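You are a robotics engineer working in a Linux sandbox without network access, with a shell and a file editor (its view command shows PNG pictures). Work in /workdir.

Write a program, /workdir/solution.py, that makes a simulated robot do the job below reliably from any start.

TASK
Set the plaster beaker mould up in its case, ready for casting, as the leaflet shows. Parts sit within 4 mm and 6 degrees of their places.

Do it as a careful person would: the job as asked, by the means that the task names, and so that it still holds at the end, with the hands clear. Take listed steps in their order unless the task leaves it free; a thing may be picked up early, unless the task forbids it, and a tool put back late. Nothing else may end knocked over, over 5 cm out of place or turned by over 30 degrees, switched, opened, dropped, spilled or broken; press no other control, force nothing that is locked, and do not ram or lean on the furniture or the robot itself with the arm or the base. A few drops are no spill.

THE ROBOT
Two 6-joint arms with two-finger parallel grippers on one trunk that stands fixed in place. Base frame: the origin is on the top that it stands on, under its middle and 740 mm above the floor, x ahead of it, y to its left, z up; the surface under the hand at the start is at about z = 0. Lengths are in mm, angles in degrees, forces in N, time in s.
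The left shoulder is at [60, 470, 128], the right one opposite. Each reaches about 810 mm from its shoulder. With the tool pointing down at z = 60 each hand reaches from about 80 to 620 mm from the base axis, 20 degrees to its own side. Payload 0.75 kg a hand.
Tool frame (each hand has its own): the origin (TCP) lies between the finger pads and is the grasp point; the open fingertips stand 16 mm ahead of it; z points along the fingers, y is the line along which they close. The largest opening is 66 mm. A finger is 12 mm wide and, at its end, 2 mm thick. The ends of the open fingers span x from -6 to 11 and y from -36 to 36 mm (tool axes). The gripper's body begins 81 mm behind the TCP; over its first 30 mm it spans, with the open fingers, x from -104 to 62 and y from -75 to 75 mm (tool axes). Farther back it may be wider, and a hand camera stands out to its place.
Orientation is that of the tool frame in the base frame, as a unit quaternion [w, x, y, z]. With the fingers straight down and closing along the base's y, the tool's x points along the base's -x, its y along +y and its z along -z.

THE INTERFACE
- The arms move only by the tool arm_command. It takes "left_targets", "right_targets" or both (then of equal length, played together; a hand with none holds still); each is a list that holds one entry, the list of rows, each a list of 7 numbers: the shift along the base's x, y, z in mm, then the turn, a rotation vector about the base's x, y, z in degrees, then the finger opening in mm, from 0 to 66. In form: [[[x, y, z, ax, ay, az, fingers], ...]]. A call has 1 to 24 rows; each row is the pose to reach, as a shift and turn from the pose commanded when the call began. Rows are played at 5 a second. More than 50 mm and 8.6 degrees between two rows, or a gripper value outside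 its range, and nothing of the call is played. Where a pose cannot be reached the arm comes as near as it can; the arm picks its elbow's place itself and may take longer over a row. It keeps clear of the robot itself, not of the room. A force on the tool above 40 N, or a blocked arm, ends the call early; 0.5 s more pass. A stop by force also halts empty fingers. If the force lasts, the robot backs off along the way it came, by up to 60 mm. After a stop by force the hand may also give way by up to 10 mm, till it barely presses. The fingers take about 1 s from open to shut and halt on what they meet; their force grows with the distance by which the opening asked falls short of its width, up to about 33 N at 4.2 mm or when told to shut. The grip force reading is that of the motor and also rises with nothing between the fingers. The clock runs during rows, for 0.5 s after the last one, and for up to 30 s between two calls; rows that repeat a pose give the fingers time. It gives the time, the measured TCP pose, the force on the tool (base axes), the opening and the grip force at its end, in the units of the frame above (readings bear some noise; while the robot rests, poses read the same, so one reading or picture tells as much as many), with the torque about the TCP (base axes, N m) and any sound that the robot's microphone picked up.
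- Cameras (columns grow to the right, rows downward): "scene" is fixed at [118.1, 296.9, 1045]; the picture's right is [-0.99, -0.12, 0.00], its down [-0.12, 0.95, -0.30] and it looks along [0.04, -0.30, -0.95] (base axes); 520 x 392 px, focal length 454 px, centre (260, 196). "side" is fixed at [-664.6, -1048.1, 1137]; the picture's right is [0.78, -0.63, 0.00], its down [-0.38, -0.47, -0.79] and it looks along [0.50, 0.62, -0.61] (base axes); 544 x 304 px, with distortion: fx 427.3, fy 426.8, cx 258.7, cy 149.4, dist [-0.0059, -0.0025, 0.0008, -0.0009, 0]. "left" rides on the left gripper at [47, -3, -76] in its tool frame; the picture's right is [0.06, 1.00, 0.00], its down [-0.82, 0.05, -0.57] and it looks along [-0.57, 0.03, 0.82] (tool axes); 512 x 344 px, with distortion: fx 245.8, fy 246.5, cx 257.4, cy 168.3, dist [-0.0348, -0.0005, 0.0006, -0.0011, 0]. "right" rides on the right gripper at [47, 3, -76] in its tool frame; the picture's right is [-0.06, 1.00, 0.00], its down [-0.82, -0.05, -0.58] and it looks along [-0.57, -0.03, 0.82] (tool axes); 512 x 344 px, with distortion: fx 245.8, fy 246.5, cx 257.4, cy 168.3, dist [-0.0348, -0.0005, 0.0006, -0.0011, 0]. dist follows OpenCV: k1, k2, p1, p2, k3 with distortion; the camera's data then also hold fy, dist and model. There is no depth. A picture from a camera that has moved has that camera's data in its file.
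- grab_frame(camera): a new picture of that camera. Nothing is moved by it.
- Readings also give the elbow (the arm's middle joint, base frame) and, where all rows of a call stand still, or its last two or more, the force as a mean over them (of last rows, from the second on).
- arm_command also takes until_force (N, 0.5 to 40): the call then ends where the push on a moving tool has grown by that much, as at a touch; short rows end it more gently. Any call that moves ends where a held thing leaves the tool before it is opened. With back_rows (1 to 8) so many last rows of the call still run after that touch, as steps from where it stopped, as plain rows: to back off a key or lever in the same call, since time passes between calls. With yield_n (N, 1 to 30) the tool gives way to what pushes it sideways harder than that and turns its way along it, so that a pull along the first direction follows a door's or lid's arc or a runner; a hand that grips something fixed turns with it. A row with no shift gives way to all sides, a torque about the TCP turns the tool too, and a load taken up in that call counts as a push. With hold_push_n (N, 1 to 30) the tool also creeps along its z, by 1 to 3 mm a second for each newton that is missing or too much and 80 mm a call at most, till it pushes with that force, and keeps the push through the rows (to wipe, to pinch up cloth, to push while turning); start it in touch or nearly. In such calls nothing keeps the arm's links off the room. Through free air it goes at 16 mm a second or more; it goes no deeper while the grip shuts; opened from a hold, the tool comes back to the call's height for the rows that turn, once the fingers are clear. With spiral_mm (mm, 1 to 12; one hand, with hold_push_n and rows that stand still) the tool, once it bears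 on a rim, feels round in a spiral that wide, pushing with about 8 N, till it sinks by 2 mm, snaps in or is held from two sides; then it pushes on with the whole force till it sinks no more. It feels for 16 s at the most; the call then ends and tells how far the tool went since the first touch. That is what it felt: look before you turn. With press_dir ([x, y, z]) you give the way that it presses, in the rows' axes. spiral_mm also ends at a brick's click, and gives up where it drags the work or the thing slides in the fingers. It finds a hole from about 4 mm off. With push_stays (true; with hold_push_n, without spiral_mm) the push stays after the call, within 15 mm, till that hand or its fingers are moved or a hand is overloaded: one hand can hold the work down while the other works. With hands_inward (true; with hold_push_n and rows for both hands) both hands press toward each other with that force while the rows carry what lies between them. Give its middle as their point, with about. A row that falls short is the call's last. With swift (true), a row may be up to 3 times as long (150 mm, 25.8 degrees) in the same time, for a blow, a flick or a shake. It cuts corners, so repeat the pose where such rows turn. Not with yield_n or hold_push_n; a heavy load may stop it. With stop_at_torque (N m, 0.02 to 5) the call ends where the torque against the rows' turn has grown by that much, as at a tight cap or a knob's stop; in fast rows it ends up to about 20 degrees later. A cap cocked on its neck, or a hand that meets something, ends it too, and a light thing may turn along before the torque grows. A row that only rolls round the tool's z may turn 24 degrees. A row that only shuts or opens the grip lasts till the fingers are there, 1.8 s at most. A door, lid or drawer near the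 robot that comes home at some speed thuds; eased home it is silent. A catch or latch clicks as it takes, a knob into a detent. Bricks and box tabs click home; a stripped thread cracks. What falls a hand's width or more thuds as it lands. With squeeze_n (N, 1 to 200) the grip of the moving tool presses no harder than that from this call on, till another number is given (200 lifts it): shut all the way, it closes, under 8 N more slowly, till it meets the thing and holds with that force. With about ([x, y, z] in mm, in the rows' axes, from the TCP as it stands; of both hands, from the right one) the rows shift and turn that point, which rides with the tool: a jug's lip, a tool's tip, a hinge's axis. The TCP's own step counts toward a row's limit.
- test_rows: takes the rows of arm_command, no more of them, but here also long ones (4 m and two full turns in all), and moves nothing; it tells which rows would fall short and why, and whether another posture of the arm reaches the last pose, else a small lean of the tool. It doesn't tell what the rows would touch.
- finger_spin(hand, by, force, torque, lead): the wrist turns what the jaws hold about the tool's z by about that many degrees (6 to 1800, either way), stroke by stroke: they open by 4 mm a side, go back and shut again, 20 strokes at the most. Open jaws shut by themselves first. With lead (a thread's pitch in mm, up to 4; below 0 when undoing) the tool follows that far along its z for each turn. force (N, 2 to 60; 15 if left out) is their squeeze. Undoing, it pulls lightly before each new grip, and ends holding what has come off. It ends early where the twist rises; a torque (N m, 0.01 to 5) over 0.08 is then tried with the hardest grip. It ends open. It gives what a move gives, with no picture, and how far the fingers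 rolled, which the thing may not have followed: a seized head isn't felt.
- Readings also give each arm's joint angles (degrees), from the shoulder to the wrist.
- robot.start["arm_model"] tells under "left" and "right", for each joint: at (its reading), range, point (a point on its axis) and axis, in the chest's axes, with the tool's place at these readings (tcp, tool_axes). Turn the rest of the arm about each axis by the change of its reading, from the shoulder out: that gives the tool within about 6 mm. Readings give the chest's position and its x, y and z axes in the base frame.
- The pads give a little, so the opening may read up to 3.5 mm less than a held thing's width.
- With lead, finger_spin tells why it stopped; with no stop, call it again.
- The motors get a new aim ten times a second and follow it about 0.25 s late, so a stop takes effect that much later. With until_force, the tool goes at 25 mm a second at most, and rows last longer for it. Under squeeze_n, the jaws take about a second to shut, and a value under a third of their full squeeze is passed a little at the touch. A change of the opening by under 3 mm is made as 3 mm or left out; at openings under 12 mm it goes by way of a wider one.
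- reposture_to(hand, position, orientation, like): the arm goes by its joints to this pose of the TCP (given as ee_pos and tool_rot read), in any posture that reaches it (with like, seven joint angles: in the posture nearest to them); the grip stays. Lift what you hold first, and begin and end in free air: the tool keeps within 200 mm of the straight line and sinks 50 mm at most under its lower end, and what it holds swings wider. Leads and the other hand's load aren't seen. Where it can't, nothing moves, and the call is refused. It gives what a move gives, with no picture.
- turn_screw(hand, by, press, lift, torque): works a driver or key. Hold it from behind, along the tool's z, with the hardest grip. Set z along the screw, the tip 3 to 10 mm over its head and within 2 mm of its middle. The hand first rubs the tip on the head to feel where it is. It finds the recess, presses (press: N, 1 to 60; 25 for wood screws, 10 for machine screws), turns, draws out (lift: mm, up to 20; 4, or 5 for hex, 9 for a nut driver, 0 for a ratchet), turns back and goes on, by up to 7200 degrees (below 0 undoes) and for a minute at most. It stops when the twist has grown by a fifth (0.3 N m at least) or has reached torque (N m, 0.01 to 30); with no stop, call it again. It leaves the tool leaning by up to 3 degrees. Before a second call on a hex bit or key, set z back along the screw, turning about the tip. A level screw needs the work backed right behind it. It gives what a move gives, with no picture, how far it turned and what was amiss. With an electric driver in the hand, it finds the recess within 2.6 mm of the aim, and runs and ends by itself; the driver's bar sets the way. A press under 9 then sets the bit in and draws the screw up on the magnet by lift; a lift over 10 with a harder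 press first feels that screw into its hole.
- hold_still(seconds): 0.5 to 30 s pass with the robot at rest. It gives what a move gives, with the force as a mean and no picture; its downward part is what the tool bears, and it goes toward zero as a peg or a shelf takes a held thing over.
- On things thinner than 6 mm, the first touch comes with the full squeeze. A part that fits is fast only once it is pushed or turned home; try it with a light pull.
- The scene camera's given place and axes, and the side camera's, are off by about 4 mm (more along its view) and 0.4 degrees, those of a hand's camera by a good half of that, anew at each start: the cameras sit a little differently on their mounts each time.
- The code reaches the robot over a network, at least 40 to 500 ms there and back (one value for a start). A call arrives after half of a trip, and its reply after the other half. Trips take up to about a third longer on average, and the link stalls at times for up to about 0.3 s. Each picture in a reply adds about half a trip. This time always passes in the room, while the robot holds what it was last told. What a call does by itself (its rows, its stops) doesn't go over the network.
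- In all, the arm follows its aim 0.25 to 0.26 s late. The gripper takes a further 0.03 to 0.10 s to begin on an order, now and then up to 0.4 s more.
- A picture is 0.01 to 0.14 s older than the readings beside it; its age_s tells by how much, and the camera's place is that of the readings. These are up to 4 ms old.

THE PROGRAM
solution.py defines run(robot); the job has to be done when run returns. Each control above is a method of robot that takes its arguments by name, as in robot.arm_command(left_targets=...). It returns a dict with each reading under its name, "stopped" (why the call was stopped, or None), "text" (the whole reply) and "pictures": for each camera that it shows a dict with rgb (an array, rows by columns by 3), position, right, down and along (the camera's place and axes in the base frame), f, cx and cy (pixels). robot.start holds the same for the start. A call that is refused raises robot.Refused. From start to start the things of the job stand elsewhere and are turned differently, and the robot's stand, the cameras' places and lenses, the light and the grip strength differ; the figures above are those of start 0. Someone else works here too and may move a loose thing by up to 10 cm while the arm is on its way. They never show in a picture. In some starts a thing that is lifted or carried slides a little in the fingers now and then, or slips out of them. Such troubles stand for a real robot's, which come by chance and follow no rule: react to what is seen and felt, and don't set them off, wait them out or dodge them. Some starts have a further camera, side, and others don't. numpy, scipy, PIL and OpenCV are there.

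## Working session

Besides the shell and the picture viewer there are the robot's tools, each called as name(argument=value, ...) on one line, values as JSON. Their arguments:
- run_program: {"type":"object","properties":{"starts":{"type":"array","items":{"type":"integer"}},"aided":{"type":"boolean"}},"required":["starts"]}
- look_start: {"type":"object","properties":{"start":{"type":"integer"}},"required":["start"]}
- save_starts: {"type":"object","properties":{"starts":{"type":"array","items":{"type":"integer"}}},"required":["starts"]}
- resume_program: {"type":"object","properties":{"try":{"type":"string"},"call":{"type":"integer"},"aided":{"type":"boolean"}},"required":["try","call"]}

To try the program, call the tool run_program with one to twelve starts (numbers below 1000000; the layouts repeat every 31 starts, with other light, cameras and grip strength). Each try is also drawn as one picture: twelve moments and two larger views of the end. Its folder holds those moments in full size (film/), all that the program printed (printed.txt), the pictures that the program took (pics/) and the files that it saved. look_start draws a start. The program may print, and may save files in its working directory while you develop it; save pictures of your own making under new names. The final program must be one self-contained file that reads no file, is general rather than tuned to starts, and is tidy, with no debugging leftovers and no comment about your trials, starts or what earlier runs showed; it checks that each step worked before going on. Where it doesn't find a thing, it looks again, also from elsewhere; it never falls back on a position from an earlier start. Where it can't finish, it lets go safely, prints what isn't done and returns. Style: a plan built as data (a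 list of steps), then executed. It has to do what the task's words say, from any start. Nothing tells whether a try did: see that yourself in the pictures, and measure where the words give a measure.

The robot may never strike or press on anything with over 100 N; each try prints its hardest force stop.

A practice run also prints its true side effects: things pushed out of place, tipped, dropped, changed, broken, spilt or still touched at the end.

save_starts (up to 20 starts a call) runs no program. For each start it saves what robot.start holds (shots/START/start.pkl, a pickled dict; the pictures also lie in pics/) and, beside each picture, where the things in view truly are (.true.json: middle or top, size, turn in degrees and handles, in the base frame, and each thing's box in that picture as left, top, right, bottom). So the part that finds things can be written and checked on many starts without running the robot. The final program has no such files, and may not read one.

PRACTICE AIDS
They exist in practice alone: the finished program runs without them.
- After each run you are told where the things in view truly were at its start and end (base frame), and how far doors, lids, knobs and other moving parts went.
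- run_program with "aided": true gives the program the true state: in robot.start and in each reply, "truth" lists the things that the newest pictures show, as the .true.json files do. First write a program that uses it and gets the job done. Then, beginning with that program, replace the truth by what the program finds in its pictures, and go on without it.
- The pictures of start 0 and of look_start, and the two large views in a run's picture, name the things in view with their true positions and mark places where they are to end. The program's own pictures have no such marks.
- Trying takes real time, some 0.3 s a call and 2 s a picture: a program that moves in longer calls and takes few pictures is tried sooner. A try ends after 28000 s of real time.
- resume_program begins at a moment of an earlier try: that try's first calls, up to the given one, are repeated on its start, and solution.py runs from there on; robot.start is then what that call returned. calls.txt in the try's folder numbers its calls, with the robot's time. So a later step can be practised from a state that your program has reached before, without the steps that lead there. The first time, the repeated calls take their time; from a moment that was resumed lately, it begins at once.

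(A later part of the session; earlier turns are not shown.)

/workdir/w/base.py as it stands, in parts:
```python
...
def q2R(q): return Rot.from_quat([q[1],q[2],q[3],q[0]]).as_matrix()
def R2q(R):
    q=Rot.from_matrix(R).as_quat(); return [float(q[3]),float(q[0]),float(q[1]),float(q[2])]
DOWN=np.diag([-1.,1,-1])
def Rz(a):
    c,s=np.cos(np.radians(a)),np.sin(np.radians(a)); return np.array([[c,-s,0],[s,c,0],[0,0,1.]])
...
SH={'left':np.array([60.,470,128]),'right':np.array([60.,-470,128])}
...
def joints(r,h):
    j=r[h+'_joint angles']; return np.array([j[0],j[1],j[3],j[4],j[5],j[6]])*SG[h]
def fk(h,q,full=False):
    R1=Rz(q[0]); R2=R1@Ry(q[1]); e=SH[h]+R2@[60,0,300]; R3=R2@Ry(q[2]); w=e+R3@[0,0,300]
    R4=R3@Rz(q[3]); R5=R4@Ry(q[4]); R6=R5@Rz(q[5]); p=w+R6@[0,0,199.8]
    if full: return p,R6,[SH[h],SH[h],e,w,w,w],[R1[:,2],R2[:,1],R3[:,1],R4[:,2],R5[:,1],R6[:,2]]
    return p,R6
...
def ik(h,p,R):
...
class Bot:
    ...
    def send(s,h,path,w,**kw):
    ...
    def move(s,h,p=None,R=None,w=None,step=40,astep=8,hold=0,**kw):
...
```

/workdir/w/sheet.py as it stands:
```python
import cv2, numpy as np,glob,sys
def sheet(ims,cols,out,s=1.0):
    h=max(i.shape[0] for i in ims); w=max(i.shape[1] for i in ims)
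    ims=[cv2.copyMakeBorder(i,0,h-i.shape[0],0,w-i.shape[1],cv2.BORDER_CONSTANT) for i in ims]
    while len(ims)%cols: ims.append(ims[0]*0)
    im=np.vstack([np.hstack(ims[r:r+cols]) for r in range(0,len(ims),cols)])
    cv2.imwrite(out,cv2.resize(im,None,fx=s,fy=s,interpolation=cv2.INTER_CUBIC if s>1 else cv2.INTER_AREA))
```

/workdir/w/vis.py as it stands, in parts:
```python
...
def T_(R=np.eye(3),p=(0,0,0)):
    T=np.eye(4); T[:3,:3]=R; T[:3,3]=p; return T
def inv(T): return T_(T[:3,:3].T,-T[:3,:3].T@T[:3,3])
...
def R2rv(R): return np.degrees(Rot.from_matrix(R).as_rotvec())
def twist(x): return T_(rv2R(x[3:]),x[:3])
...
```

View /workdir/w/a.png

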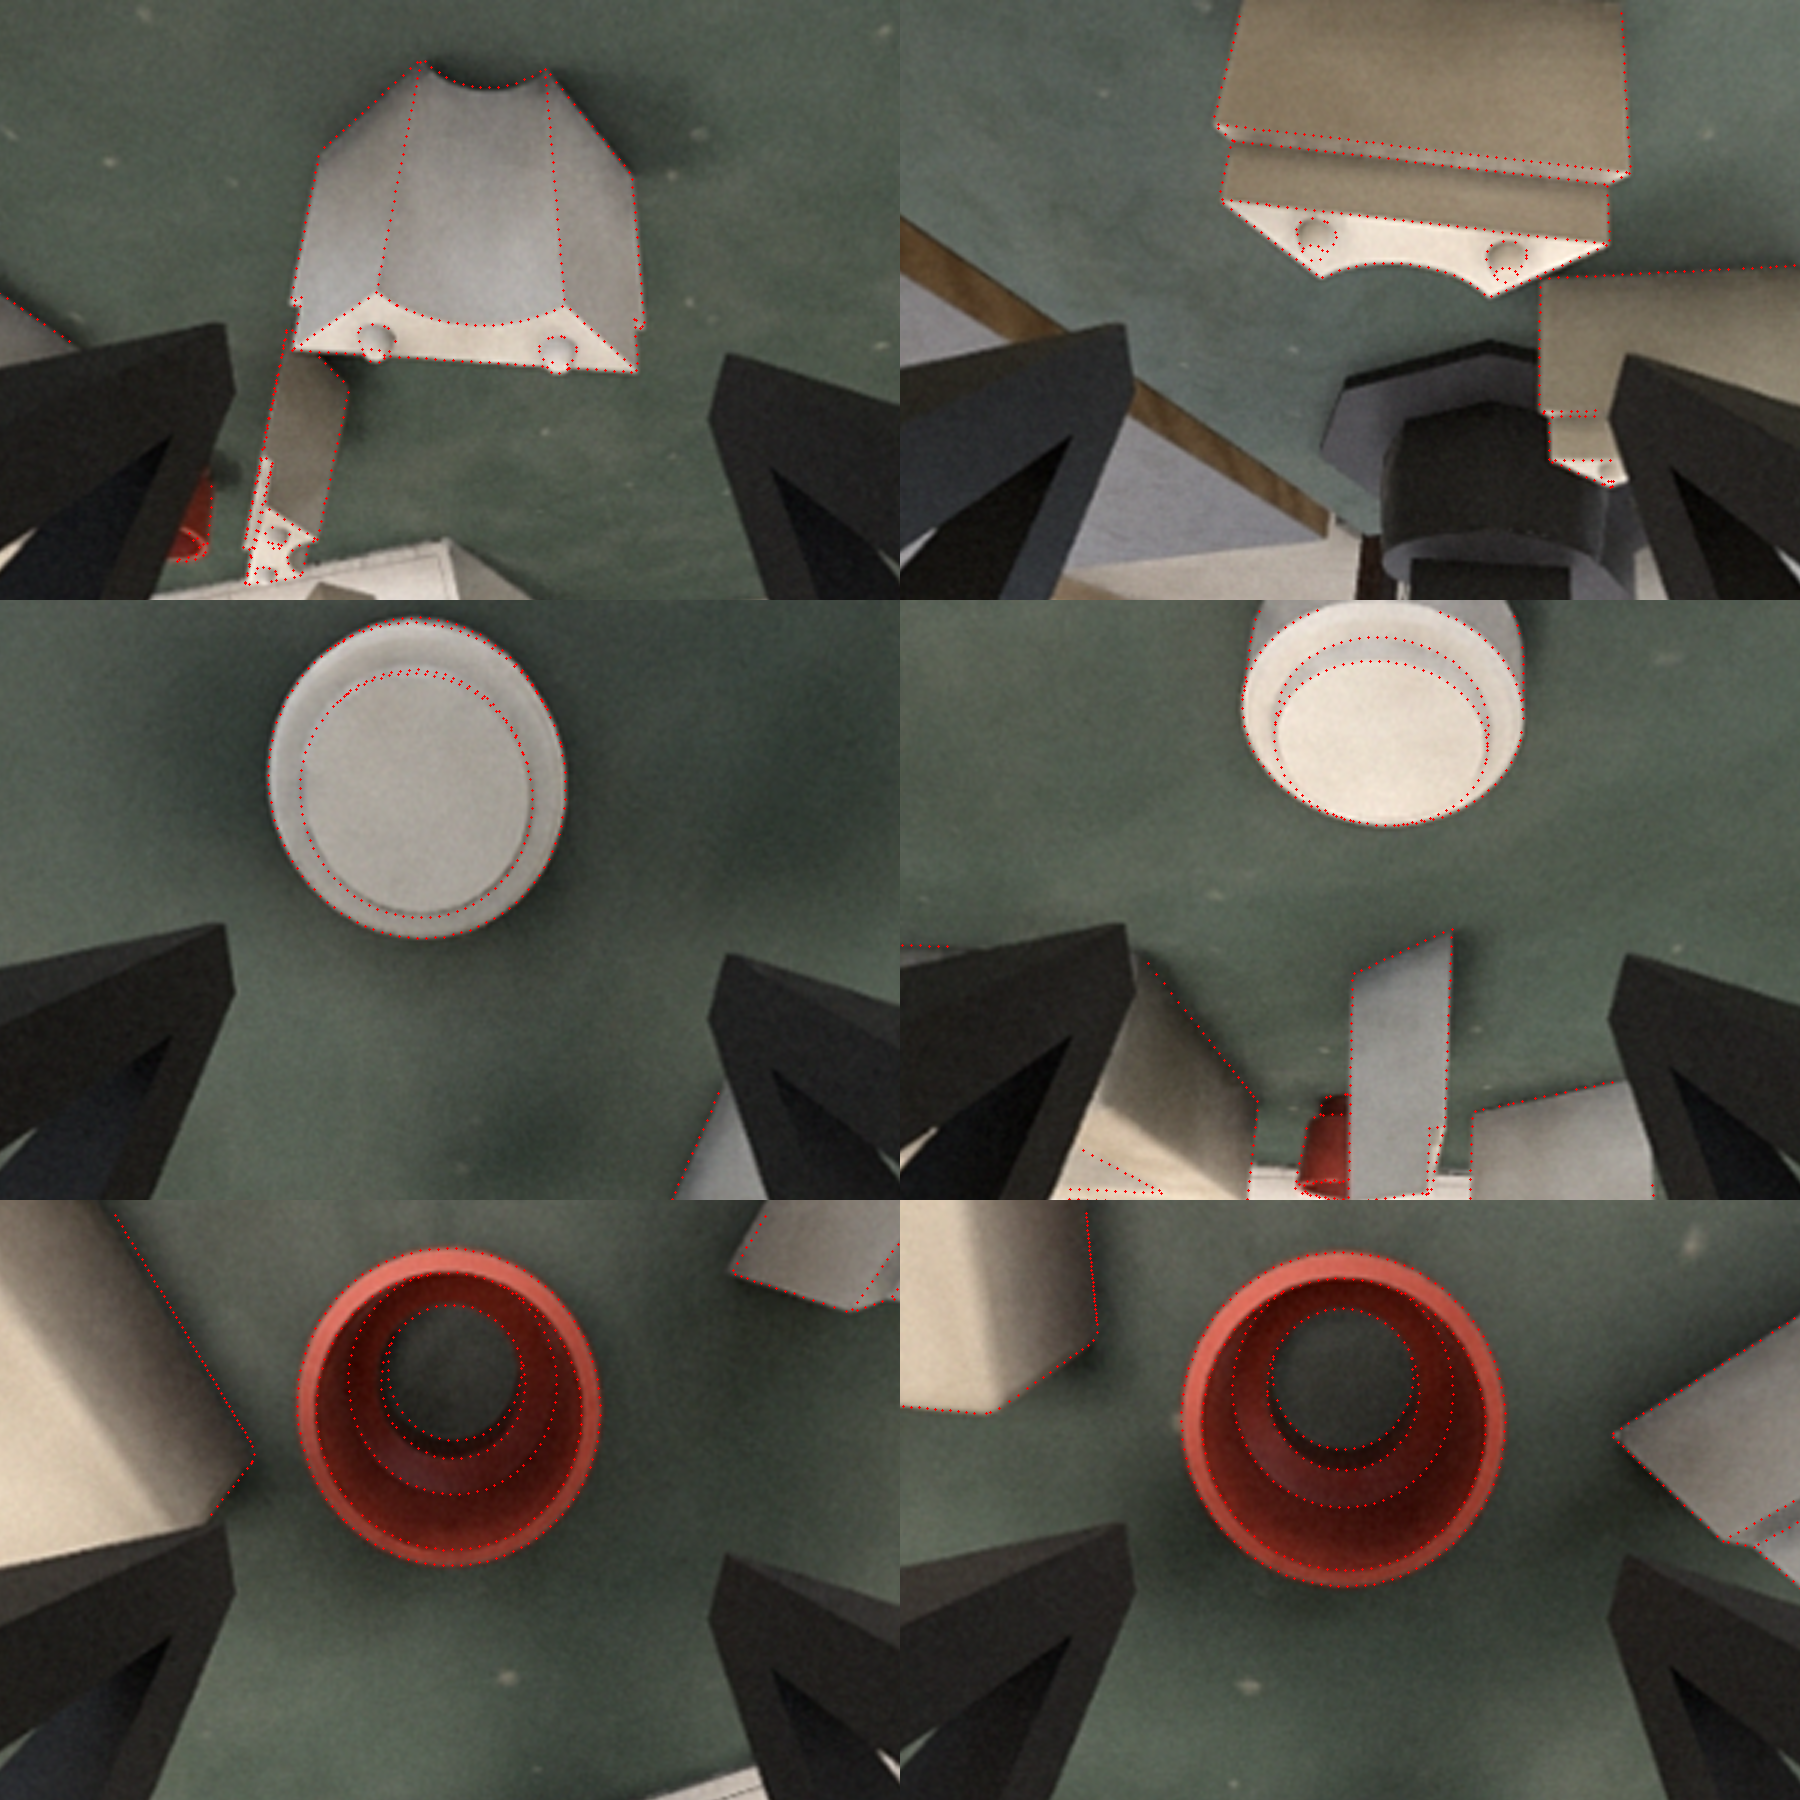

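```bash
cd /workdir; cat > w/t7.py <<'EOF'
exec(open('w/vis.py').read())
from scipy.optimize import least_squares
np.set_printoptions(precision=2,suppress=True,linewidth=220,sign=' ',floatmode='fixed')
Ts,Os,V=pickle.load(open('w/ba.pkl','rb'))
runs=sorted({x['run'] for x in V})
# commands for backlash dirs
import itertools
def grav(h,q):
    p,R,P,A=fk(h,q,True)
    ms=[(1,(P[1]+P[2])/2,.8),(2,(P[2]+P[3])/2,.7),(5,p-R[:,2]*110,.9)]
    t=np.zeros(6)
    for j in range(6):
        for k,c,m in ms:
            if k>=j: t[j]+=np.cross(c-P[j],[0,0,-9.81*m])@A[j]/1000
    return t
dirs={}
for run in runs:
    log,ml=pickle.load(open(f'runs/{run}/log.pkl','rb'))
    for i,(h,part,w,kw,l) in enumerate(ml):
        qs=[ik(h,*p) for p in part]
        prev=[m for m in ml[:i] if m[0]==h]
        q0=ik(h,*prev[-1][1][-1]) if prev else qs[0]
        if len(prev)>1 and np.abs(qs[-1]-q0).max()<1e-3: q0=ik(h,*prev[-2][1][-1])
        dirs[run,l['time']]=(np.sign(qs[-1]-q0),qs[-1])
def fit(g,c,use):
    Q=[joints(x['l'],c) for x in g]; Tr=[T_(q2R(x['l'][c+'_tool_rot']),x['l'][c+'_ee_pos']) for x in g]
    Q=[ik(c,T[:3,3],T[:3,:3]) for T in Tr]
    M0=[inv(t)@x['T0'] for t,x in zip(Tr,g)]; M0=M0[len(M0)//2]
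    G=[grav(c,q) for q in Q]; D=[dirs[x['run'],x['l']['time']][0] for x in g]; Er=[dirs[x['run'],x['l']['time']][1]-q for x,q in zip(g,Q)]
    sig=np.r_[[4]*6,[3,3,3,1,1,1],np.array([3,3,3,.5,.5,.5])*use[0],np.ones(6)*use[1]*.5,np.ones(6)*use[2]*.3,np.ones(6)*use[3]*.02,np.ones(6)*use[4]*.3]+1e-6
    L=[np.linalg.cholesky(np.linalg.inv(x['C']+np.diag([.2,.2,.2,.05,.05,.05])**2)).T for x in g]
    def raw(z):
        z=z*sig; out=[]
        for x,q,gg,d,e in zip(g,Q,G,D,Er):
            qq=q+z[:6]+z[18:24]*gg+z[24:30]*d+z[30:36]*q+z[36:42]*e
            p,R=fk(c,qq); B=T_(p=SH[c])@twist(z[12:18])@T_(p=-SH[c])
            E=inv(x['T'])@B@T_(R,p)@M0@twist(z[6:12]); out.append(np.r_[E[:3,3],R2rv(E[:3,:3])])
        return np.array(out)
    def res(z): return np.r_[np.concatenate([l@r for l,r in zip(L,raw(z))]),z]
    s=least_squares(res,np.zeros(len(sig)),loss='soft_l1',f_scale=2.)
    r=raw(s.x); chi=np.array([l@a for l,a in zip(L,r)])
    return s.x*sig,np.median(abs(r),0)*1.48,np.median((chi**2).sum(1)),s.cost
for use in [(0,0,0,0,0),(1,0,0,0,0),(0,1,0,0,0),(0,0,1,0,0),(0,0,0,1,0),(0,0,0,0,1),(1,1,1,1,1)]:
    print('use',use); tot=0
    for run in runs:
        for c in('left','right'):
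            g=[x for x in V if x['run']==run and x['c']==c and x['q']>.6]
            if len(g)<10: continue
            z,sd,chi,cost=fit(g,c,use); tot+=cost
            ex=np.concatenate([z[12+6*i:18+6*i]*(100 if i==3 else 1) for i in range(5) if use[i]]+[[]]) if sum(use)==1 else ''
            print(run[4:].ljust(8),c[0],len(g),'dq',z[:6],'m',z[6:12],'sd',sd,'chi %.1f'%chi,ex)
    print('total',tot)
EOF
time python3 w/t7.py
```

```text
use (0, 0, 0, 0, 0)
start20  l 16 dq [-0.50  0.47 -0.62  2.14  1.06 -1.54] m [ 0.46  0.35  3.30  0.12 -0.22 -0.33] sd [ 2.76  1.59  0.86  0.33  0.28  0.34] chi 45.9 
start20  r 21 dq [ 0.14  0.47 -0.20 -1.41  0.82 -2.62] m [-0.24  0.41  5.14  0.21  0.07 -0.11] sd [ 0.90  1.20  1.21  0.30  0.16  0.12] chi 38.0 
start1   l 22 dq [-0.17 -1.37  1.60 -1.85 -3.57 -2.21] m [-2.62  0.05  1.14  0.09  0.05  0.15] sd [ 1.95  1.21  0.79  0.17  0.21  0.16] chi 67.4 
start1   r 22 dq [-0.50 -0.21  0.24  1.22 -0.22  0.23] m [ 1.13 -1.81 -1.30 -0.03  0.07 -0.06] sd [ 0.61  0.58  0.20  0.09  0.11  0.09] chi 6.9 
start10  l 22 dq [-0.22  0.36 -0.53  1.70  0.90 -0.39] m [-0.73  0.48  3.19  0.22 -0.21 -0.10] sd [ 1.39  1.16  0.81  0.19  0.27  0.15] chi 25.8 
start10  r 22 dq [ 0.38 -0.53  0.72  0.37 -1.81 -1.15] m [ 0.81 -0.53  1.43 -0.15 -0.03 -0.20] sd [ 0.86  1.68  0.42  0.20  0.11  0.15] chi 46.0 
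start15  l 22 dq [-0.45 -0.34  0.37  0.06 -1.52  1.44] m [ 0.13  0.06  0.86  0.00 -0.14 -0.01] sd [ 0.88  0.81  0.60  0.16  0.10  0.10] chi 12.5 
start15  r 22 dq [ 2.15  0.53 -0.23 -5.53 -0.41  0.37] m [ 4.76  1.00 -3.21  0.23 -0.17 -0.53] sd [ 1.07  0.88  0.94  0.21  0.14  0.15] chi 19.1 
start5   l 22 dq [ 0.59 -0.79  0.91 -2.92 -1.36 -0.58] m [ 0.75 -0.75 -1.33  0.25  0.06 -0.08] sd [ 1.69  0.37  1.08  0.14  0.10  0.12] chi 25.4 
start5   r 22 dq [-1.03  0.17 -0.66  1.31  1.93  1.28] m [ 1.93  2.13  4.53  0.37  0.28  0.10] sd [ 0.91  0.93  0.36  0.27  0.11  0.11] chi 28.4 
total 2673.193893154876
use (1, 0, 0, 0, 0)
start20  l 16 dq [-0.70 -0.73  0.52  2.18  0.77 -1.79] m [-0.18  1.64  0.57 -0.11 -0.16 -0.23] sd [ 0.55  0.65  0.33  0.16  0.14  0.15] chi 5.5 [ 5.46 -1.26 -0.98  0.22  0.50 -0.01]
start20  r 21 dq [ 0.37  0.11  0.50 -1.10  0.62 -2.49] m [-0.49 -0.51  5.21  0.11  0.12 -0.04] sd [ 0.35  0.70  0.48  0.23  0.12  0.05] chi 9.6 [ 4.25  1.24  0.88 -0.18 -0.38  0.01]
start1   l 22 dq [ 0.57 -0.38  0.30 -1.41 -3.39 -1.46] m [-2.43  0.66  1.73  0.16  0.05  0.18] sd [ 0.62  0.58  0.44  0.11  0.13  0.09] chi 4.5 [-10.62   0.83   0.97  -0.27   0.39   0.01]
start1   r 22 dq [-0.33 -0.13  0.51  1.19 -0.56  0.37] m [ 1.30 -2.79  0.23 -0.02  0.06 -0.08] sd [ 0.40  0.45  0.23  0.07  0.07  0.05] chi 4.3 [ 1.02 -1.05  3.84  0.03  0.05 -0.01]
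start10  l 22 dq [-0.56 -0.23 -0.06  1.96  0.91 -0.67] m [-0.83 -0.55  3.26  0.12 -0.14 -0.06] sd [ 0.42  0.75  0.26  0.12  0.11  0.05] chi 7.6 [ 3.02 -1.30  0.78  0.02  0.51 -0.01]
start10  r 22 dq [-0.18  0.11 -0.08  0.37 -1.79 -1.70] m [ 0.19 -1.34  2.82 -0.11  0.04 -0.12] sd [ 0.55  0.88  0.34  0.17  0.11  0.11] chi 7.2 [-6.68 -0.54  2.90 -0.07  0.03 -0.00]
start15  l 22 dq [-0.03 -0.19  0.03  0.27 -1.61  1.89] m [ 0.51 -0.31  1.16 -0.00 -0.15 -0.03] sd [ 0.47  0.61  0.43  0.12  0.08  0.11] chi 6.5 [-5.24 -0.62  2.03  0.11  0.35 -0.00]
start15  r 22 dq [ 1.95 -0.05  0.22 -5.41 -0.49  0.21] m [ 4.31 -0.27 -2.59  0.14 -0.10 -0.46] sd [ 0.43  0.65  0.28  0.13  0.10  0.07] chi 6.5 [ 0.21  2.42  1.37 -0.36 -0.02  0.03]
start5   l 22 dq [ 0.92  0.20 -0.18 -2.78 -1.22 -0.31] m [ 0.40 -0.92 -0.49  0.29  0.04 -0.04] sd [ 0.33  0.57  0.34  0.09  0.08  0.10] chi 6.5 [-5.53  2.72  1.69 -0.18  0.06  0.01]
start5   r 22 dq [-0.29  0.15 -0.20  1.18  1.76  1.99] m [ 2.33  1.65  4.81  0.27  0.17  0.04] sd [ 0.53  0.42  0.27  0.13  0.12  0.06] chi 6.0 [ 5.76 -1.62  1.41  0.29  0.23 -0.00]
total 879.948763249705
use (0, 1, 0, 0, 0)
start20  l 16 dq [-0.46  1.15 -1.26  2.11  0.97 -1.52] m [ 0.34  0.70  2.85  0.07 -0.22 -0.31] sd [ 2.44  1.05  1.83  0.31  0.33  0.39] chi 25.2 [ 0.00 -0.12  0.17 -0.21  0.10  0.00]
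start20  r 21 dq [ 0.14  0.84  0.75 -1.43  0.89 -2.62] m [-0.44  0.30  4.54  0.20  0.08 -0.08] sd [ 0.72  0.81  0.98  0.28  0.14  0.15] chi 39.6 [-0.00 -0.03 -0.32 -0.44  0.17  0.00]
start1   l 22 dq [-0.20 -2.13  1.97 -1.82 -3.51 -2.24] m [-2.60 -0.42  2.23  0.10  0.07  0.16] sd [ 1.21  0.95  0.72  0.18  0.25  0.13] chi 39.8 [-0.00  0.08 -0.08  0.70  0.16 -0.00]
start1   r 22 dq [-0.50 -0.26 -0.01  1.21 -0.26  0.23] m [ 1.11 -1.70 -1.43 -0.02  0.08 -0.06] sd [ 0.65  0.67  0.17  0.10  0.12  0.09] chi 6.9 [ 0.00  0.01  0.08 -0.14 -0.19 -0.00]
start10  l 22 dq [-0.20  0.95  0.96  1.68  0.82 -0.36] m [-0.61  0.60  2.70  0.18 -0.21 -0.11] sd [ 1.03  1.06  0.32  0.16  0.19  0.11] chi 16.6 [ 0.00 -0.08 -0.40 -0.05  0.21 -0.00]
start10  r 22 dq [ 0.37 -0.88  1.26  0.40 -1.68 -1.17] m [ 0.78 -0.78  1.97 -0.19 -0.04 -0.20] sd [ 0.85  1.48  0.65  0.25  0.13  0.11] chi 31.9 [ 0.00  0.04 -0.16  0.62 -0.26 -0.00]
start15  l 22 dq [-0.46 -0.67  0.77  0.06 -1.51  1.44] m [ 0.13  0.08  1.19 -0.00 -0.14 -0.00] sd [ 0.79  0.93  0.59  0.12  0.08  0.10] chi 12.0 [ 0.00  0.04 -0.09  0.40 -0.13  0.00]
start15  r 22 dq [ 2.15  0.72 -1.76 -5.53 -0.43  0.37] m [ 4.73  1.14 -3.49  0.23 -0.19 -0.54] sd [ 0.87  0.95  0.69  0.25  0.15  0.15] chi 15.1 [ 0.00 -0.02  0.42 -0.41 -0.56 -0.00]
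start5   l 22 dq [ 0.59 -1.47  1.69 -2.88 -1.34 -0.60] m [ 0.60 -0.74 -1.10  0.30  0.03 -0.09] sd [ 1.22  0.53  0.29  0.10  0.15  0.10] chi 14.3 [-0.00  0.09 -0.20  0.49  0.14  0.00]
start5   r 22 dq [-1.03  0.26 -0.94  1.31  1.99  1.29] m [ 2.00  1.91  4.82  0.35  0.29  0.10] sd [ 0.90  0.88  0.39  0.28  0.10  0.09] chi 26.1 [-0.00 -0.01  0.05 -0.07  0.35 -0.00]
total 2211.7338499915936
use (0, 0, 1, 0, 0)
start20  l 16 dq [-0.52  0.48 -0.64  2.17  1.07 -1.57] m [ 0.37  0.33  3.40  0.11 -0.22 -0.32] sd [ 2.53  1.67  0.99  0.35  0.29  0.32] chi 45.3 [-0.05  0.00 -0.00 -0.07 -0.01 -0.09]
start20  r 21 dq [ 0.14  0.47 -0.24 -1.41  0.81 -2.63] m [-0.31  0.35  5.03  0.24  0.06 -0.11] sd [ 0.83  1.23  1.10  0.28  0.12  0.15] chi 27.6 [ 0.13  0.04 -0.00  0.03 -0.00 -0.06]
start1   l 22 dq [-0.18 -1.49  1.70 -1.85 -3.63 -2.18] m [-2.63  0.04  1.08  0.12  0.06  0.16] sd [ 1.33  1.24  0.70  0.15  0.24  0.15] chi 45.2 [-0.03  0.14  0.07 -0.10  0.00  0.07]
start1   r 22 dq [-0.50 -0.21  0.20  1.22 -0.18  0.23] m [ 1.10 -1.91 -1.14 -0.04  0.07 -0.06] sd [ 0.61  0.53  0.13  0.08  0.10  0.10] chi 6.4 [ 0.00  0.01  0.01  0.00 -0.02 -0.02]
start10  l 22 dq [-0.22  0.43 -0.58  1.70  0.92 -0.38] m [-0.69  0.33  3.18  0.18 -0.21 -0.10] sd [ 1.03  1.11  0.76  0.19  0.23  0.10] chi 21.9 [ 0.01 -0.07  0.01  0.00 -0.03  0.00]
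start10  r 22 dq [ 0.37 -0.52  0.69  0.37 -1.77 -1.18] m [ 0.69 -0.34  1.46 -0.19 -0.04 -0.19] sd [ 1.07  1.65  0.64  0.22  0.15  0.19] chi 35.1 [ 0.02 -0.00 -0.05 -0.08  0.05  0.02]
start15  l 22 dq [-0.46 -0.36  0.41  0.06 -1.56  1.43] m [ 0.14  0.15  0.67  0.01 -0.14 -0.01] sd [ 0.86  0.84  0.60  0.17  0.11  0.09] chi 13.0 [-0.03  0.02 -0.01 -0.02 -0.00 -0.00]
start15  r 22 dq [ 2.18  0.57 -0.27 -5.53 -0.40  0.38] m [ 4.71  0.88 -3.37  0.21 -0.18 -0.54] sd [ 1.02  0.90  0.85  0.24  0.15  0.09] chi 17.3 [-0.04 -0.02  0.00  0.02 -0.03 -0.06]
start5   l 22 dq [ 0.62 -0.80  0.94 -2.95 -1.38 -0.56] m [ 0.65 -0.63 -1.63  0.26  0.06 -0.07] sd [ 1.56  0.74  1.04  0.12  0.14  0.11] chi 23.9 [-0.01  0.07  0.01 -0.01  0.02  0.04]
start5   r 22 dq [-1.02  0.17 -0.71  1.30  1.96  1.29] m [ 1.96  2.00  4.67  0.38  0.29  0.11] sd [ 0.88  0.95  0.36  0.28  0.11  0.09] chi 27.2 [-0.01  0.01  0.01  0.00 -0.04 -0.01]
total 2466.1488439957334
use (0, 0, 0, 1, 0)
start20  l 16 dq [-0.82  0.73 -0.93  2.25  0.01 -1.70] m [ 0.04  1.86  0.80  0.08 -0.15 -0.24] sd [ 1.33  0.63  0.99  0.23  0.28  0.33] chi 24.0 [-0.92 -0.80  0.52  0.57  0.72 -0.07]
start20  r 21 dq [ 0.70  0.72 -0.97 -1.46 -0.41 -2.62] m [-0.41  0.65  3.93  0.23  0.08 -0.08] sd [ 0.77  1.19  0.82  0.27  0.12  0.11] chi 37.3 [-0.96  0.04  0.73  0.72  1.54 -0.07]
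start1   l 22 dq [-0.07 -1.74  1.81 -1.83 -3.27 -2.22] m [-2.61 -0.62  2.55  0.10  0.06  0.16] sd [ 1.11  1.04  0.66  0.17  0.26  0.14] chi 39.2 [ 0.20  0.46 -0.21 -0.91 -0.23  0.03]
start1   r 22 dq [-0.55 -0.24  0.21  1.21 -0.11  0.22] m [ 1.10 -1.93 -1.06 -0.02  0.08 -0.06] sd [ 0.61  0.52  0.18  0.09  0.09  0.10] chi 4.9 [ 0.08  0.05  0.00  0.10 -0.09 -0.07]
start10  l 22 dq [-0.45  0.55 -1.09  1.72  0.52 -0.38] m [-0.53  0.63  2.40  0.19 -0.21 -0.12] sd [ 1.10  0.87  0.55  0.21  0.18  0.12] chi 21.4 [-0.39  0.04  0.56  0.05  0.48 -0.01]
start10  r 22 dq [ 0.05 -0.82  0.41  0.40 -1.43 -1.18] m [ 0.75 -1.74  3.42 -0.18 -0.05 -0.21] sd [ 0.90  1.35  0.53  0.20  0.12  0.17] chi 32.6 [ 0.58  0.67  0.13 -0.83 -0.01  0.00]
start15  l 22 dq [-0.45 -0.53  0.00  0.06 -1.79  1.43] m [ 0.22 -0.08  1.34 -0.01 -0.14 -0.01] sd [ 0.67  0.94  0.59  0.12  0.08  0.09] chi 10.0 [ 0.03  0.74  0.44 -0.50  0.42  0.01]
start15  r 22 dq [ 2.61  0.72 -0.38 -5.56 -0.61  0.39] m [ 4.67  1.22 -4.23  0.17 -0.15 -0.51] sd [ 0.72  0.75  0.58  0.22  0.11  0.07] chi 11.0 [-0.79 -0.22  0.14 -0.10  0.17 -0.13]
start5   l 22 dq [ 0.96 -1.06  0.84 -2.90 -0.92 -0.58] m [ 0.48 -1.43 -0.08  0.29  0.02 -0.08] sd [ 1.24  0.60  0.34  0.09  0.21  0.08] chi 15.2 [ 0.60  0.82 -0.07 -0.63 -0.23  0.05]
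start5   r 22 dq [-0.93  0.26 -0.56  1.31  2.50  1.29] m [ 2.01  1.91  4.69  0.35  0.29  0.10] sd [ 0.95  0.90  0.33  0.30  0.11  0.07] chi 25.6 [-0.16 -0.37 -0.25  0.09 -0.58 -0.04]
total 1986.5629146739946
use (0, 0, 0, 0, 1)
start20  l 16 dq [-0.48  0.50 -0.80  2.13  1.07 -1.51] m [ 0.60  0.14  2.99  0.17 -0.15 -0.29] sd [ 2.66  1.32  1.12  0.33  0.32  0.25] chi 46.5 [ 0.04  0.03  0.14 -0.06 -0.02 -0.05]
start20  r 21 dq [ 0.16  0.51 -0.35 -1.46  0.85 -2.61] m [-0.50  0.05  5.16  0.22  0.02 -0.11] sd [ 1.00  1.05  0.94  0.34  0.12  0.15] chi 36.6 [-0.01  0.03  0.02 -0.08 -0.04 -0.05]
start1   l 22 dq [-0.19 -1.35  1.75 -1.84 -3.66 -2.16] m [-2.28  0.44  0.49  0.07  0.02  0.10] sd [ 1.31  1.08  0.79  0.15  0.21  0.21] chi 54.5 [ 0.10  0.15  0.15  0.08  0.10  0.25]
start1   r 22 dq [-0.50 -0.22  0.21  1.21 -0.21  0.24] m [ 1.18 -1.92 -1.18 -0.02  0.06 -0.08] sd [ 0.61  0.58  0.25  0.08  0.09  0.09] chi 6.5 [-0.07 -0.00 -0.01 -0.04 -0.01 -0.11]
start10  l 22 dq [-0.20  0.33 -0.53  1.67  0.83 -0.38] m [-0.82  0.37  3.25  0.25 -0.12 -0.03] sd [ 1.29  1.35  0.73  0.18  0.21  0.13] chi 30.1 [-0.09 -0.04 -0.01 -0.10 -0.05 -0.12]
start10  r 22 dq [ 0.40 -0.54  0.68  0.33 -1.78 -1.14] m [ 0.73 -0.71  1.61 -0.13 -0.04 -0.20] sd [ 1.01  1.70  0.59  0.19  0.11  0.12] chi 41.5 [-0.07  0.00 -0.00 -0.09 -0.00 -0.03]
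start15  l 22 dq [-0.46 -0.36  0.38  0.05 -1.55  1.42] m [ 0.16  0.08  0.93  0.02 -0.11  0.01] sd [ 0.81  0.87  0.54  0.17  0.09  0.09] chi 12.0 [-0.03 -0.00 -0.02 -0.02 -0.04 -0.12]
start15  r 22 dq [ 2.18  0.50 -0.25 -5.53 -0.35  0.38] m [ 5.02  0.98 -2.85  0.22 -0.15 -0.53] sd [ 1.21  0.91  0.87  0.23  0.13  0.10] chi 21.2 [-0.13 -0.02 -0.03 -0.00  0.01 -0.12]
start5   l 22 dq [ 0.59 -0.75  0.98 -2.93 -1.38 -0.57] m [ 0.71 -0.49 -1.83  0.18  0.01 -0.12] sd [ 1.34  0.53  0.98  0.12  0.13  0.11] chi 23.6 [ 0.13  0.10  0.04  0.11  0.05  0.09]
start5   r 22 dq [-1.02  0.16 -0.61  1.27  1.94  1.30] m [ 2.12  2.24  4.45  0.37  0.33  0.12] sd [ 1.08  1.03  0.34  0.26  0.13  0.09] chi 26.1 [-0.04 -0.01 -0.03 -0.02  0.03  0.02]
total 2536.5153761881766
use (1, 1, 1, 1, 1)
start20  l 16 dq [-0.74 -0.67  0.72  2.21  0.56 -1.80] m [-0.26  1.91  0.40 -0.09 -0.12 -0.19] sd [ 0.54  0.66  0.35  0.18  0.12  0.10] chi 4.8 
start20  r 21 dq [ 0.66  0.94 -0.33 -1.10 -1.11 -2.54] m [-0.45 -0.25  5.09  0.02  0.21  0.02] sd [ 0.30  0.77  0.47  0.18  0.11  0.08] chi 6.0 
start1   l 22 dq [ 0.36 -0.13  0.68 -1.37 -3.59 -1.47] m [-2.36  0.24  2.49  0.15  0.04  0.17] sd [ 0.52  0.61  0.39  0.15  0.10  0.06] chi 3.9 
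start1   r 22 dq [-0.34  0.07  0.07  1.16 -0.70  0.36] m [ 1.22 -3.34  1.07  0.02 -0.00 -0.11] sd [ 0.30  0.35  0.21  0.06  0.06  0.04] chi 2.8 
start10  l 22 dq [-0.69 -0.33  0.35  1.94  0.81 -0.70] m [-0.78 -0.78  3.57  0.10 -0.16 -0.08] sd [ 0.44  0.62  0.27  0.09  0.09  0.06] chi 4.5 
start10  r 22 dq [-0.18 -0.18 -0.35  0.38 -1.40 -1.68] m [ 0.16 -2.06  3.99 -0.16  0.07 -0.09] sd [ 0.61  0.79  0.25  0.16  0.09  0.10] chi 5.0 
start15  l 22 dq [-0.17 -0.33  0.16  0.28 -2.38  1.85] m [ 0.64 -0.54  1.67  0.03 -0.13 -0.03] sd [ 0.31  0.62  0.24  0.12  0.09  0.08] chi 5.7 
start15  r 22 dq [ 2.01 -0.43  0.98 -5.41 -0.17  0.25] m [ 4.46 -0.45 -2.27  0.13 -0.08 -0.45] sd [ 0.54  0.65  0.26  0.13  0.12  0.07] chi 4.3 
start5   l 22 dq [ 0.86 -0.06  0.35 -2.78 -1.32 -0.34] m [ 0.27 -1.23  0.43  0.27  0.01 -0.05] sd [ 0.33  0.40  0.36  0.09  0.08  0.10] chi 4.5 
start5   r 22 dq [-0.19 -0.13  0.18  1.18  1.90  1.99] m [ 2.25  1.00  5.67  0.31  0.16  0.04] sd [ 0.64  0.38  0.19  0.14  0.10  0.04] chi 4.5 
total 705.4034508884255
real	2m25.128s
user	3m42.826s
sys	0m0.248s
```

```bash
cd /workdir; cat > w/t8.py <<'EOF'
exec(open('w/vis.py').read())
np.set_printoptions(precision=2,suppress=True,linewidth=220,sign=' ',floatmode='fixed')
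runs=['006_start20','007_start1','007_start5','007_start10','007_start15']
def grav(h,q):
    p,R,P,A=fk(h,q,True)
    ms=[(1,(P[1]+P[2])/2,.8),(2,(P[2]+P[3])/2,.7),(5,p-R[:,2]*110,.9)]
    t=np.zeros(6)
    for j in range(6):
        for k,c,m in ms:
            if k>=j: t[j]+=np.cross(c-P[j],[0,0,-9.81*m])@A[j]/1000
    return t
for run in runs:
    log,ml=pickle.load(open(f'runs/{run}/log.pkl','rb'))
    for H in('left','right'):
        rows_=[];q0=None
        for i,(h,part,w,kw,l) in enumerate(ml):
            if h!=H: continue
            qs=[ik(h,*p) for p in part]
            if q0 is not None and len(qs)>3 and np.abs(qs[-1]-qs[-2]).max()<1e-6:
                qr=ik(h,np.array(l[h+'_ee_pos']),q2R(l[h+'_tool_rot']))
                rows_.append((qs[-1]-q0,qr-qs[-1],grav(h,qs[-1]),len(qs)))
            q0=qs[-1]
        D,E,G,N=[np.array(x) for x in zip(*rows_)]
        out=[]
        for j in range(6):
            k=abs(D[:,j])>4
            A=np.c_[np.ones(k.sum()),np.sign(D[k,j]),G[k,j]*(j in(1,2,3,4))]
            c=np.linalg.lstsq(A,E[k,j],rcond=None)[0]; out.append('%5.2f %5.2f %5.2f (%.2f)'%(*c,np.std(E[k,j]-A@c)))
        print(run[4:].ljust(8),H[0],' | '.join(out))
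        if run=='007_start1' and H=='left':
            for d,e,g,n in rows_: print(np.round(d).astype(int),e,g,n)
EOF
python3 w/t8.py
```

```text
Traceback (most recent call last):
  File "/workdir/w/t8.py", line 23, in <module>
    D,E,G,N=[np.array(x) for x in zip(*rows_)]
    ^^^^^^^
ValueError: not enough values to unpack (expected 4, got 0)
```

```bash
cd /workdir; sed -i "s/runs=\['006_start20',/runs=[/" w/t8.py; python3 w/t8.py
```

```text
start1   l  0.14 -0.14  0.00 (0.34) |  0.21 -0.96  0.05 (1.08) | -15.04 -0.74  4.05 (1.86) | -0.16 -0.36 -1.12 (0.72) |  0.54 -0.93 -2.70 (1.16) | -0.01 -0.22  0.00 (0.46)
[-70  61 -63  -9   2 -18] [ 0.61  0.42 -1.16 -0.84  1.14 -0.31] [ 0.00  7.55  3.50  0.11  0.00 -0.00] 20
[ -6 -24  31  17   0  87] [ 0.77  2.81 -2.65 -1.04  2.39  0.30] [ 0.00  5.41  3.52 -0.11 -0.09 -0.00] 14
[ -1  33 -42  -1   0 -33] [ 0.62  2.26 -4.70 -1.14  3.68  0.86] [ 0.00  8.17  3.49 -0.09  0.02 -0.00] 7
[ 43 -48  69 -31 -15  53] [ 0.11  2.37 -2.44 -0.24  2.93 -0.53] [ 0.00  3.93  3.61  0.32 -0.06 -0.00] 11
[ -50   44  -47   38   -9 -110] [ 0.64 -1.17  2.12 -1.10 -0.68  0.91] [ 0.00  8.14  3.78 -0.20  0.10 -0.00] 13
[ 16 -41  51 -22  -5 -52] [-0.42  0.29  0.06  0.32  0.32 -0.25] [ 0.00  4.25  3.66  0.10  0.02 -0.00] 12
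[  9  16 -11 -17 -18 109] [ 0.20 -0.46  0.34 -0.55  1.74  0.03] [ 0.00  6.03  3.79  0.28  0.17 -0.00] 15
[-25  -6  -5  35  36 -71] [ 0.19  0.61  0.68 -0.47 -0.24  0.42] [ 0.00  5.14  3.54 -0.14 -0.14 -0.00] 11
[ -3  42 -54  10   2 -28] [-0.08 -1.47  2.62 -0.09 -1.17  0.16] [ 0.00  8.70  3.62 -0.27  0.00 -0.00] 9
[ 31 -42  60 -13 -27 -28] [-0.20  0.81  0.07  0.66  0.14 -0.15] [ 0.00  5.39  3.77 -0.09  0.13 -0.00] 10
[-16  28 -35 -19   7 -13] [-0.27 -0.54  0.92  1.27 -0.23 -0.58] [ 0.00  7.94  3.82  0.16  0.14  0.00] 9
[ 2 -4  3  0  0 17] [-0.14  2.27 -2.27  0.02  2.46 -0.41] [ 0.00  3.54  3.81  0.16  0.13 -0.00] 4
[-23  50 -53  11   6 -96] [ 0.66 -0.05 -0.04 -1.36  1.11  0.80] [ 0.00  8.16  3.76  0.01  0.09 -0.00] 12
[  -9  -23   32   33    5 -133] [-0.43  1.12  0.10  0.63 -0.03  0.10] [ 0.00  5.99  3.56 -0.42 -0.10  0.00] 18
[ 1  2 -3 -4  0 16] [-0.01  2.03 -3.96 -0.22  4.09 -1.03] [ 0.00  8.38  3.69  0.19  0.06 -0.00] 4
[ -1  -3   3   1   1 -16] [-0.53  1.35 -0.90  1.08  0.43 -0.38] [ 0.00  4.98  3.60  0.07 -0.00 -0.00] 4
[ -7  42 -39  15  -6 151] [ 0.47  1.12 -2.20 -1.10  2.42  0.35] [ 0.00  8.59  3.67 -0.13  0.04  0.00] 22
[ 33 -51  55 -15 -11 -77] [ 0.20  0.87 -0.20 -0.43  0.23  0.71] [ 0.00  4.18  3.81  0.08  0.14 -0.00] 17
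[-24  50 -59  -3  17 -13] [ 0.19 -1.88  3.63 -0.06 -2.01  0.44] [ 0.00  8.42  3.59  0.11  0.04 -0.00] 10
[ 15 -31  59 -19 -43 133] [ 0.13  2.23 -1.70  0.01  2.70 -0.32] [ 0.00  6.17  3.83  0.30  0.19 -0.00] 18
[ -16   34  -63   22   44 -168] [-0.02 -1.68  3.07  0.20 -1.68  0.22] [ 0.00  8.60  3.59  0.07  0.04  0.00] 22
[ -3 -28  35   5   8 -41] [-0.37  1.84 -1.07  1.02  0.69  0.13] [ 0.00  6.36  3.48 -0.00 -0.16 -0.00] 8
start1   r -0.26 -0.14  0.00 (0.28) | -2.03 -1.59  0.42 (0.75) | -4.61 -0.45  1.04 (1.78) |  0.85 -0.01  2.44 (0.48) |  1.56 -0.05 -0.69 (1.61) | -0.09 -0.31  0.00 (0.55)
start5   l  0.12  0.10  0.00 (0.31) |  0.29 -0.49 -0.01 (0.67) |  7.78 -0.53 -2.09 (1.09) | -0.30 -0.02 -0.01 (0.69) |  0.18  0.13  4.81 (0.85) |  0.30  0.10  0.00 (0.35)
start5   r -0.22  0.01  0.00 (0.40) | -1.87 -1.47  0.40 (0.60) | -3.31 -0.60  0.71 (0.94) |  0.51 -0.11 -1.37 (1.02) |  1.15  0.30  1.42 (1.09) | -0.24  0.02  0.00 (0.55)
start10  l  0.16 -0.04  0.00 (0.41) | -1.31 -1.00  0.33 (0.74) | -13.22 -0.40  3.39 (1.12) | -0.49 -0.38  0.46 (0.83) |  1.30 -0.51 -5.27 (0.83) |  0.25  0.08  0.00 (0.70)
start10  r -0.22 -0.13  0.00 (0.39) | -0.72 -1.49  0.26 (0.61) | -4.49 -0.95  1.08 (1.03) |  0.42 -0.03  0.22 (0.65) |  1.14 -0.26 -1.80 (1.00) | -0.39 -0.00  0.00 (0.58)
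start15  l  0.25  0.03  0.00 (0.48) | -1.45 -1.32  0.28 (0.62) | -9.86 -0.71  2.69 (1.10) | -0.55 -0.18 -1.74 (0.77) |  0.66 -0.67 -0.18 (1.03) |  0.20  0.13  0.00 (0.39)
start15  r -0.26 -0.02  0.00 (0.45) | -1.90 -1.31  0.39 (0.77) | -5.12 -0.59  1.29 (1.29) |  0.44  0.26  0.11 (0.70) |  1.10 -0.32 -1.61 (1.29) | -0.06  0.01  0.00 (0.52)
```

```bash
cd /workdir; cp w/base.py solution.py; cat >> solution.py <<'EOF'
np.set_printoptions(precision=2,suppress=True,linewidth=220,sign=' ',floatmode='fixed')
def run(robot):
    b=Bot(robot)
    b.move('right',[250,-500,300],DOWN)
    h='left'; out=[]
    def rep(tag):
        l=b.last; p=np.array(l[h+'_ee_pos']); R=q2R(l[h+'_tool_rot']); c=b.cmd[h]
        e=np.r_[p-c[0],Rot.from_matrix(R@c[1].T).as_rotvec(degrees=True)]
        print(tag.ljust(10),'%.1f'%l['time'],'cmd',c[0]-P,'err',e,'jerr',ik(h,p,R)-ik(h,c[0],c[1]),'F',np.array(l[h+'_force']))
    P=np.array([250.,20,190]); R=Rz(-60)@DOWN
    b.last=robot.reposture_to(hand=h,position=list(P),orientation=R2q(R)); b.cmd[h]=[P.copy(),R,66.]; rep('repost')
    print(b.last['text'])
    for i in range(2): b.last=robot.hold_still(seconds=2); rep('hold')
    u=np.array([250-60,20-470,0.]); u/=np.linalg.norm(u); v=np.array([-u[1],u[0],0]); z=np.array([0,0,1.])
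    for nm,d in(('rad',u),('tan',v),('z',z)):
        for k in [2,4,6,8,10,8,6,4,2,0,-2,-4,-6,-8,-10,-8,-6,-4,-2,0]:
            b.send(h,[(P+d*k,R)],66.); rep(nm)
    q0=ik(h,P,R)
    for trial in range(3):
        rng=np.random.default_rng(trial)
        b.move(h,P+rng.uniform(-50,50,3)*[1,1,0]+[0,40,30],R); b.move(h,P,R); rep('arrive')
        b.send(h,[fk(h,q0+np.array([.6,1.5,1.5,1.5,1.5,1.5])*a) for a in(1,1,-.8,-.8,.6,.6,-.45,-.45,.3,.3,-.15,-.15,0)],66.); rep('dither')
    for trial in range(3):
        rng=np.random.default_rng(trial)
        b.move(h,P+rng.uniform(-50,50,3)*[1,1,0]+[0,40,30],R); b.move(h,P+[0,0,50],R); rep('above')
        for k in range(40,-31,-10): b.send(h,[(P+z*(k+5),R),(P+z*k,R)],66.); rep('down')
EOF
```

```text
(no output)
```

run_program(starts=[0])

```text
start 0: the program crashed; ended at 64 s after 67 calls; force stops 0; side effects: none; picture: runs/008_start0/film.png
truly, at the start (base frame, mm): foot piece middle [48.0, -136.0, 13.0], turned -174.0 degrees; side piece middle [272.0, 303.0, 46.0], turned -177.0 degrees; side piece middle [363.0, 199.0, 46.0], turned 104.0 degrees; side piece middle [415.0, -14.0, 46.0], turned -23.0 degrees; side piece middle [171.0, 167.0, 46.0], turned -2.0 degrees; collar half middle [227.0, -223.0, 12.0], turned -97.0 degrees; collar half middle [12.0, -233.0, 12.0], turned 98.0 degrees; mould band middle [370.0, -265.0, 16.0], turned 171.0 degrees; filling cup middle [396.0, -147.0, 25.0], turned -105.0 degrees; mould case middle [252.0, 0.0, 31.0], turned -101.0 degrees; leaflet middle [592.0, 5.0, 133.0], turned -101.0 degrees
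truly, at the end (base frame, mm): foot piece middle [48.0, -136.0, 13.0], turned -174.0 degrees; side piece middle [272.0, 303.0, 46.0], turned -177.0 degrees; side piece middle [363.0, 199.0, 46.0], turned 104.0 degrees; side piece middle [415.0, -14.0, 46.0], turned -23.0 degrees; side piece middle [171.0, 167.0, 46.0], turned -2.0 degrees; collar half middle [227.0, -223.0, 12.0], turned -97.0 degrees; collar half middle [12.0, -233.0, 12.0], turned 98.0 degrees; mould band middle [370.0, -265.0, 16.0], turned 171.0 degrees; filling cup middle [396.0, -147.0, 25.0], turned -105.0 degrees; mould case middle [252.0, 0.0, 31.0], turned -101.0 degrees; leaflet middle [592.0, 5.0, 133.0], turned -101.0 degrees
] jerr [ 0.02  0.63 -0.34 -0.07  0.37  0.02] F [ 1.70 -5.00  4.50]
z          55.4 cmd [ 0.00  0.00 -4.00] err [-0.10 -0.20 -5.10  0.58  0.32 -0.00] jerr [ 0.01  0.55  0.08 -0.07  0.03  0.01] F [ 1.60 -3.70  4.10]
z          56.3 cmd [ 0.00  0.00 -6.00] err [-0.10 -0.20 -5.70  0.58  0.32 -0.00] jerr [ 0.01  0.55  0.20 -0.07 -0.08  0.01] F [ 2.30 -5.90  4.30]
z          57.3 cmd [ 0.00  0.00 -8.00] err [-0.40  0.60 -6.70  0.80  0.47 -0.00] jerr [ 0.03  0.55  0.38 -0.12 -0.02  0.03] F [ 2.50 -4.60  4.50]
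z          58.1 cmd [  0.00   0.00 -10.00] err [ 0.00 -0.10 -6.10  0.74  0.37 -0.00] jerr [ 0.02  0.68  0.06 -0.05  0.09  0.02] F [ 2.40 -5.30  4.60]
z          59.0 cmd [ 0.00  0.00 -8.00] err [ 0.00 -0.10 -8.10  0.74  0.37 -0.00] jerr [ 0.02  0.66  0.47 -0.05 -0.31  0.02] F [-0.40  0.50  0.10]
z          59.8 cmd [ 0.00  0.00 -6.00] err [ -0.60   1.30 -10.20   1.01   0.61  -0.00] jerr [ 0.06  0.56  1.04 -0.16 -0.44  0.06] F [-2.10  8.00 -3.70]
z          60.7 cmd [ 0.00  0.00 -4.00] err [-0.80  1.30 -9.10  1.01  0.61 -0.00] jerr [ 0.04  0.53  0.88 -0.16 -0.24  0.03] F [-5.00 11.90 -6.30]
z          61.6 cmd [ 0.00  0.00 -2.00] err [-0.70  1.20 -9.50  0.95  0.51 -0.00] jerr [ 0.02  0.47  1.05 -0.10 -0.45  0.02] F [-4.70 12.60 -6.20]
z          62.5 cmd [ 0.00  0.00  0.00] err [-0.50  1.10 -9.00  0.86  0.56 -0.00] jerr [ 0.07  0.45  1.00 -0.19 -0.44  0.06] F [-6.40 13.20 -5.60]
arrive     64.3 cmd [ 0.00 -0.00 -0.00] err [ 0.50  1.40 -7.10  0.86  0.56 -0.00] jerr [ 0.19  0.50  0.55 -0.18 -0.04  0.18] F [ 2.90 -5.10  4.20]
Traceback (most recent call last):
  File "solution.py", line 90, in run
    b.send(h,[fk(h,q0+np.array([.6,1.5,1.5,1.5,1.5,1.5])*a) for a in(1,1,-.8,-.8,.6,.6,-.45,-.45,.3,.3,-.15,-.15,0)],66.); rep('dither')
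    ~~~~~~^^^^^^^^^^^^^^^^^^^^^^^^^^^^^^^^^^^^^^^^^^^^^^^^^^^^^^^^^^^^^^^^^^^^^^^^^^^^^^^^^^^^^^^^^^^^^^^^^^^^^^^^^^^^^^^
  File "solution.py", line 50, in send
    s.last=s.r.arm_command(**{h+'_targets':[rows]},**kw)
           ~~~~~~~~~~~~~~~^^^^^^^^^^^^^^^^^^^^^^^^^^^^^^
Refused: row 3 steps farther than a row can; nothing moved
```

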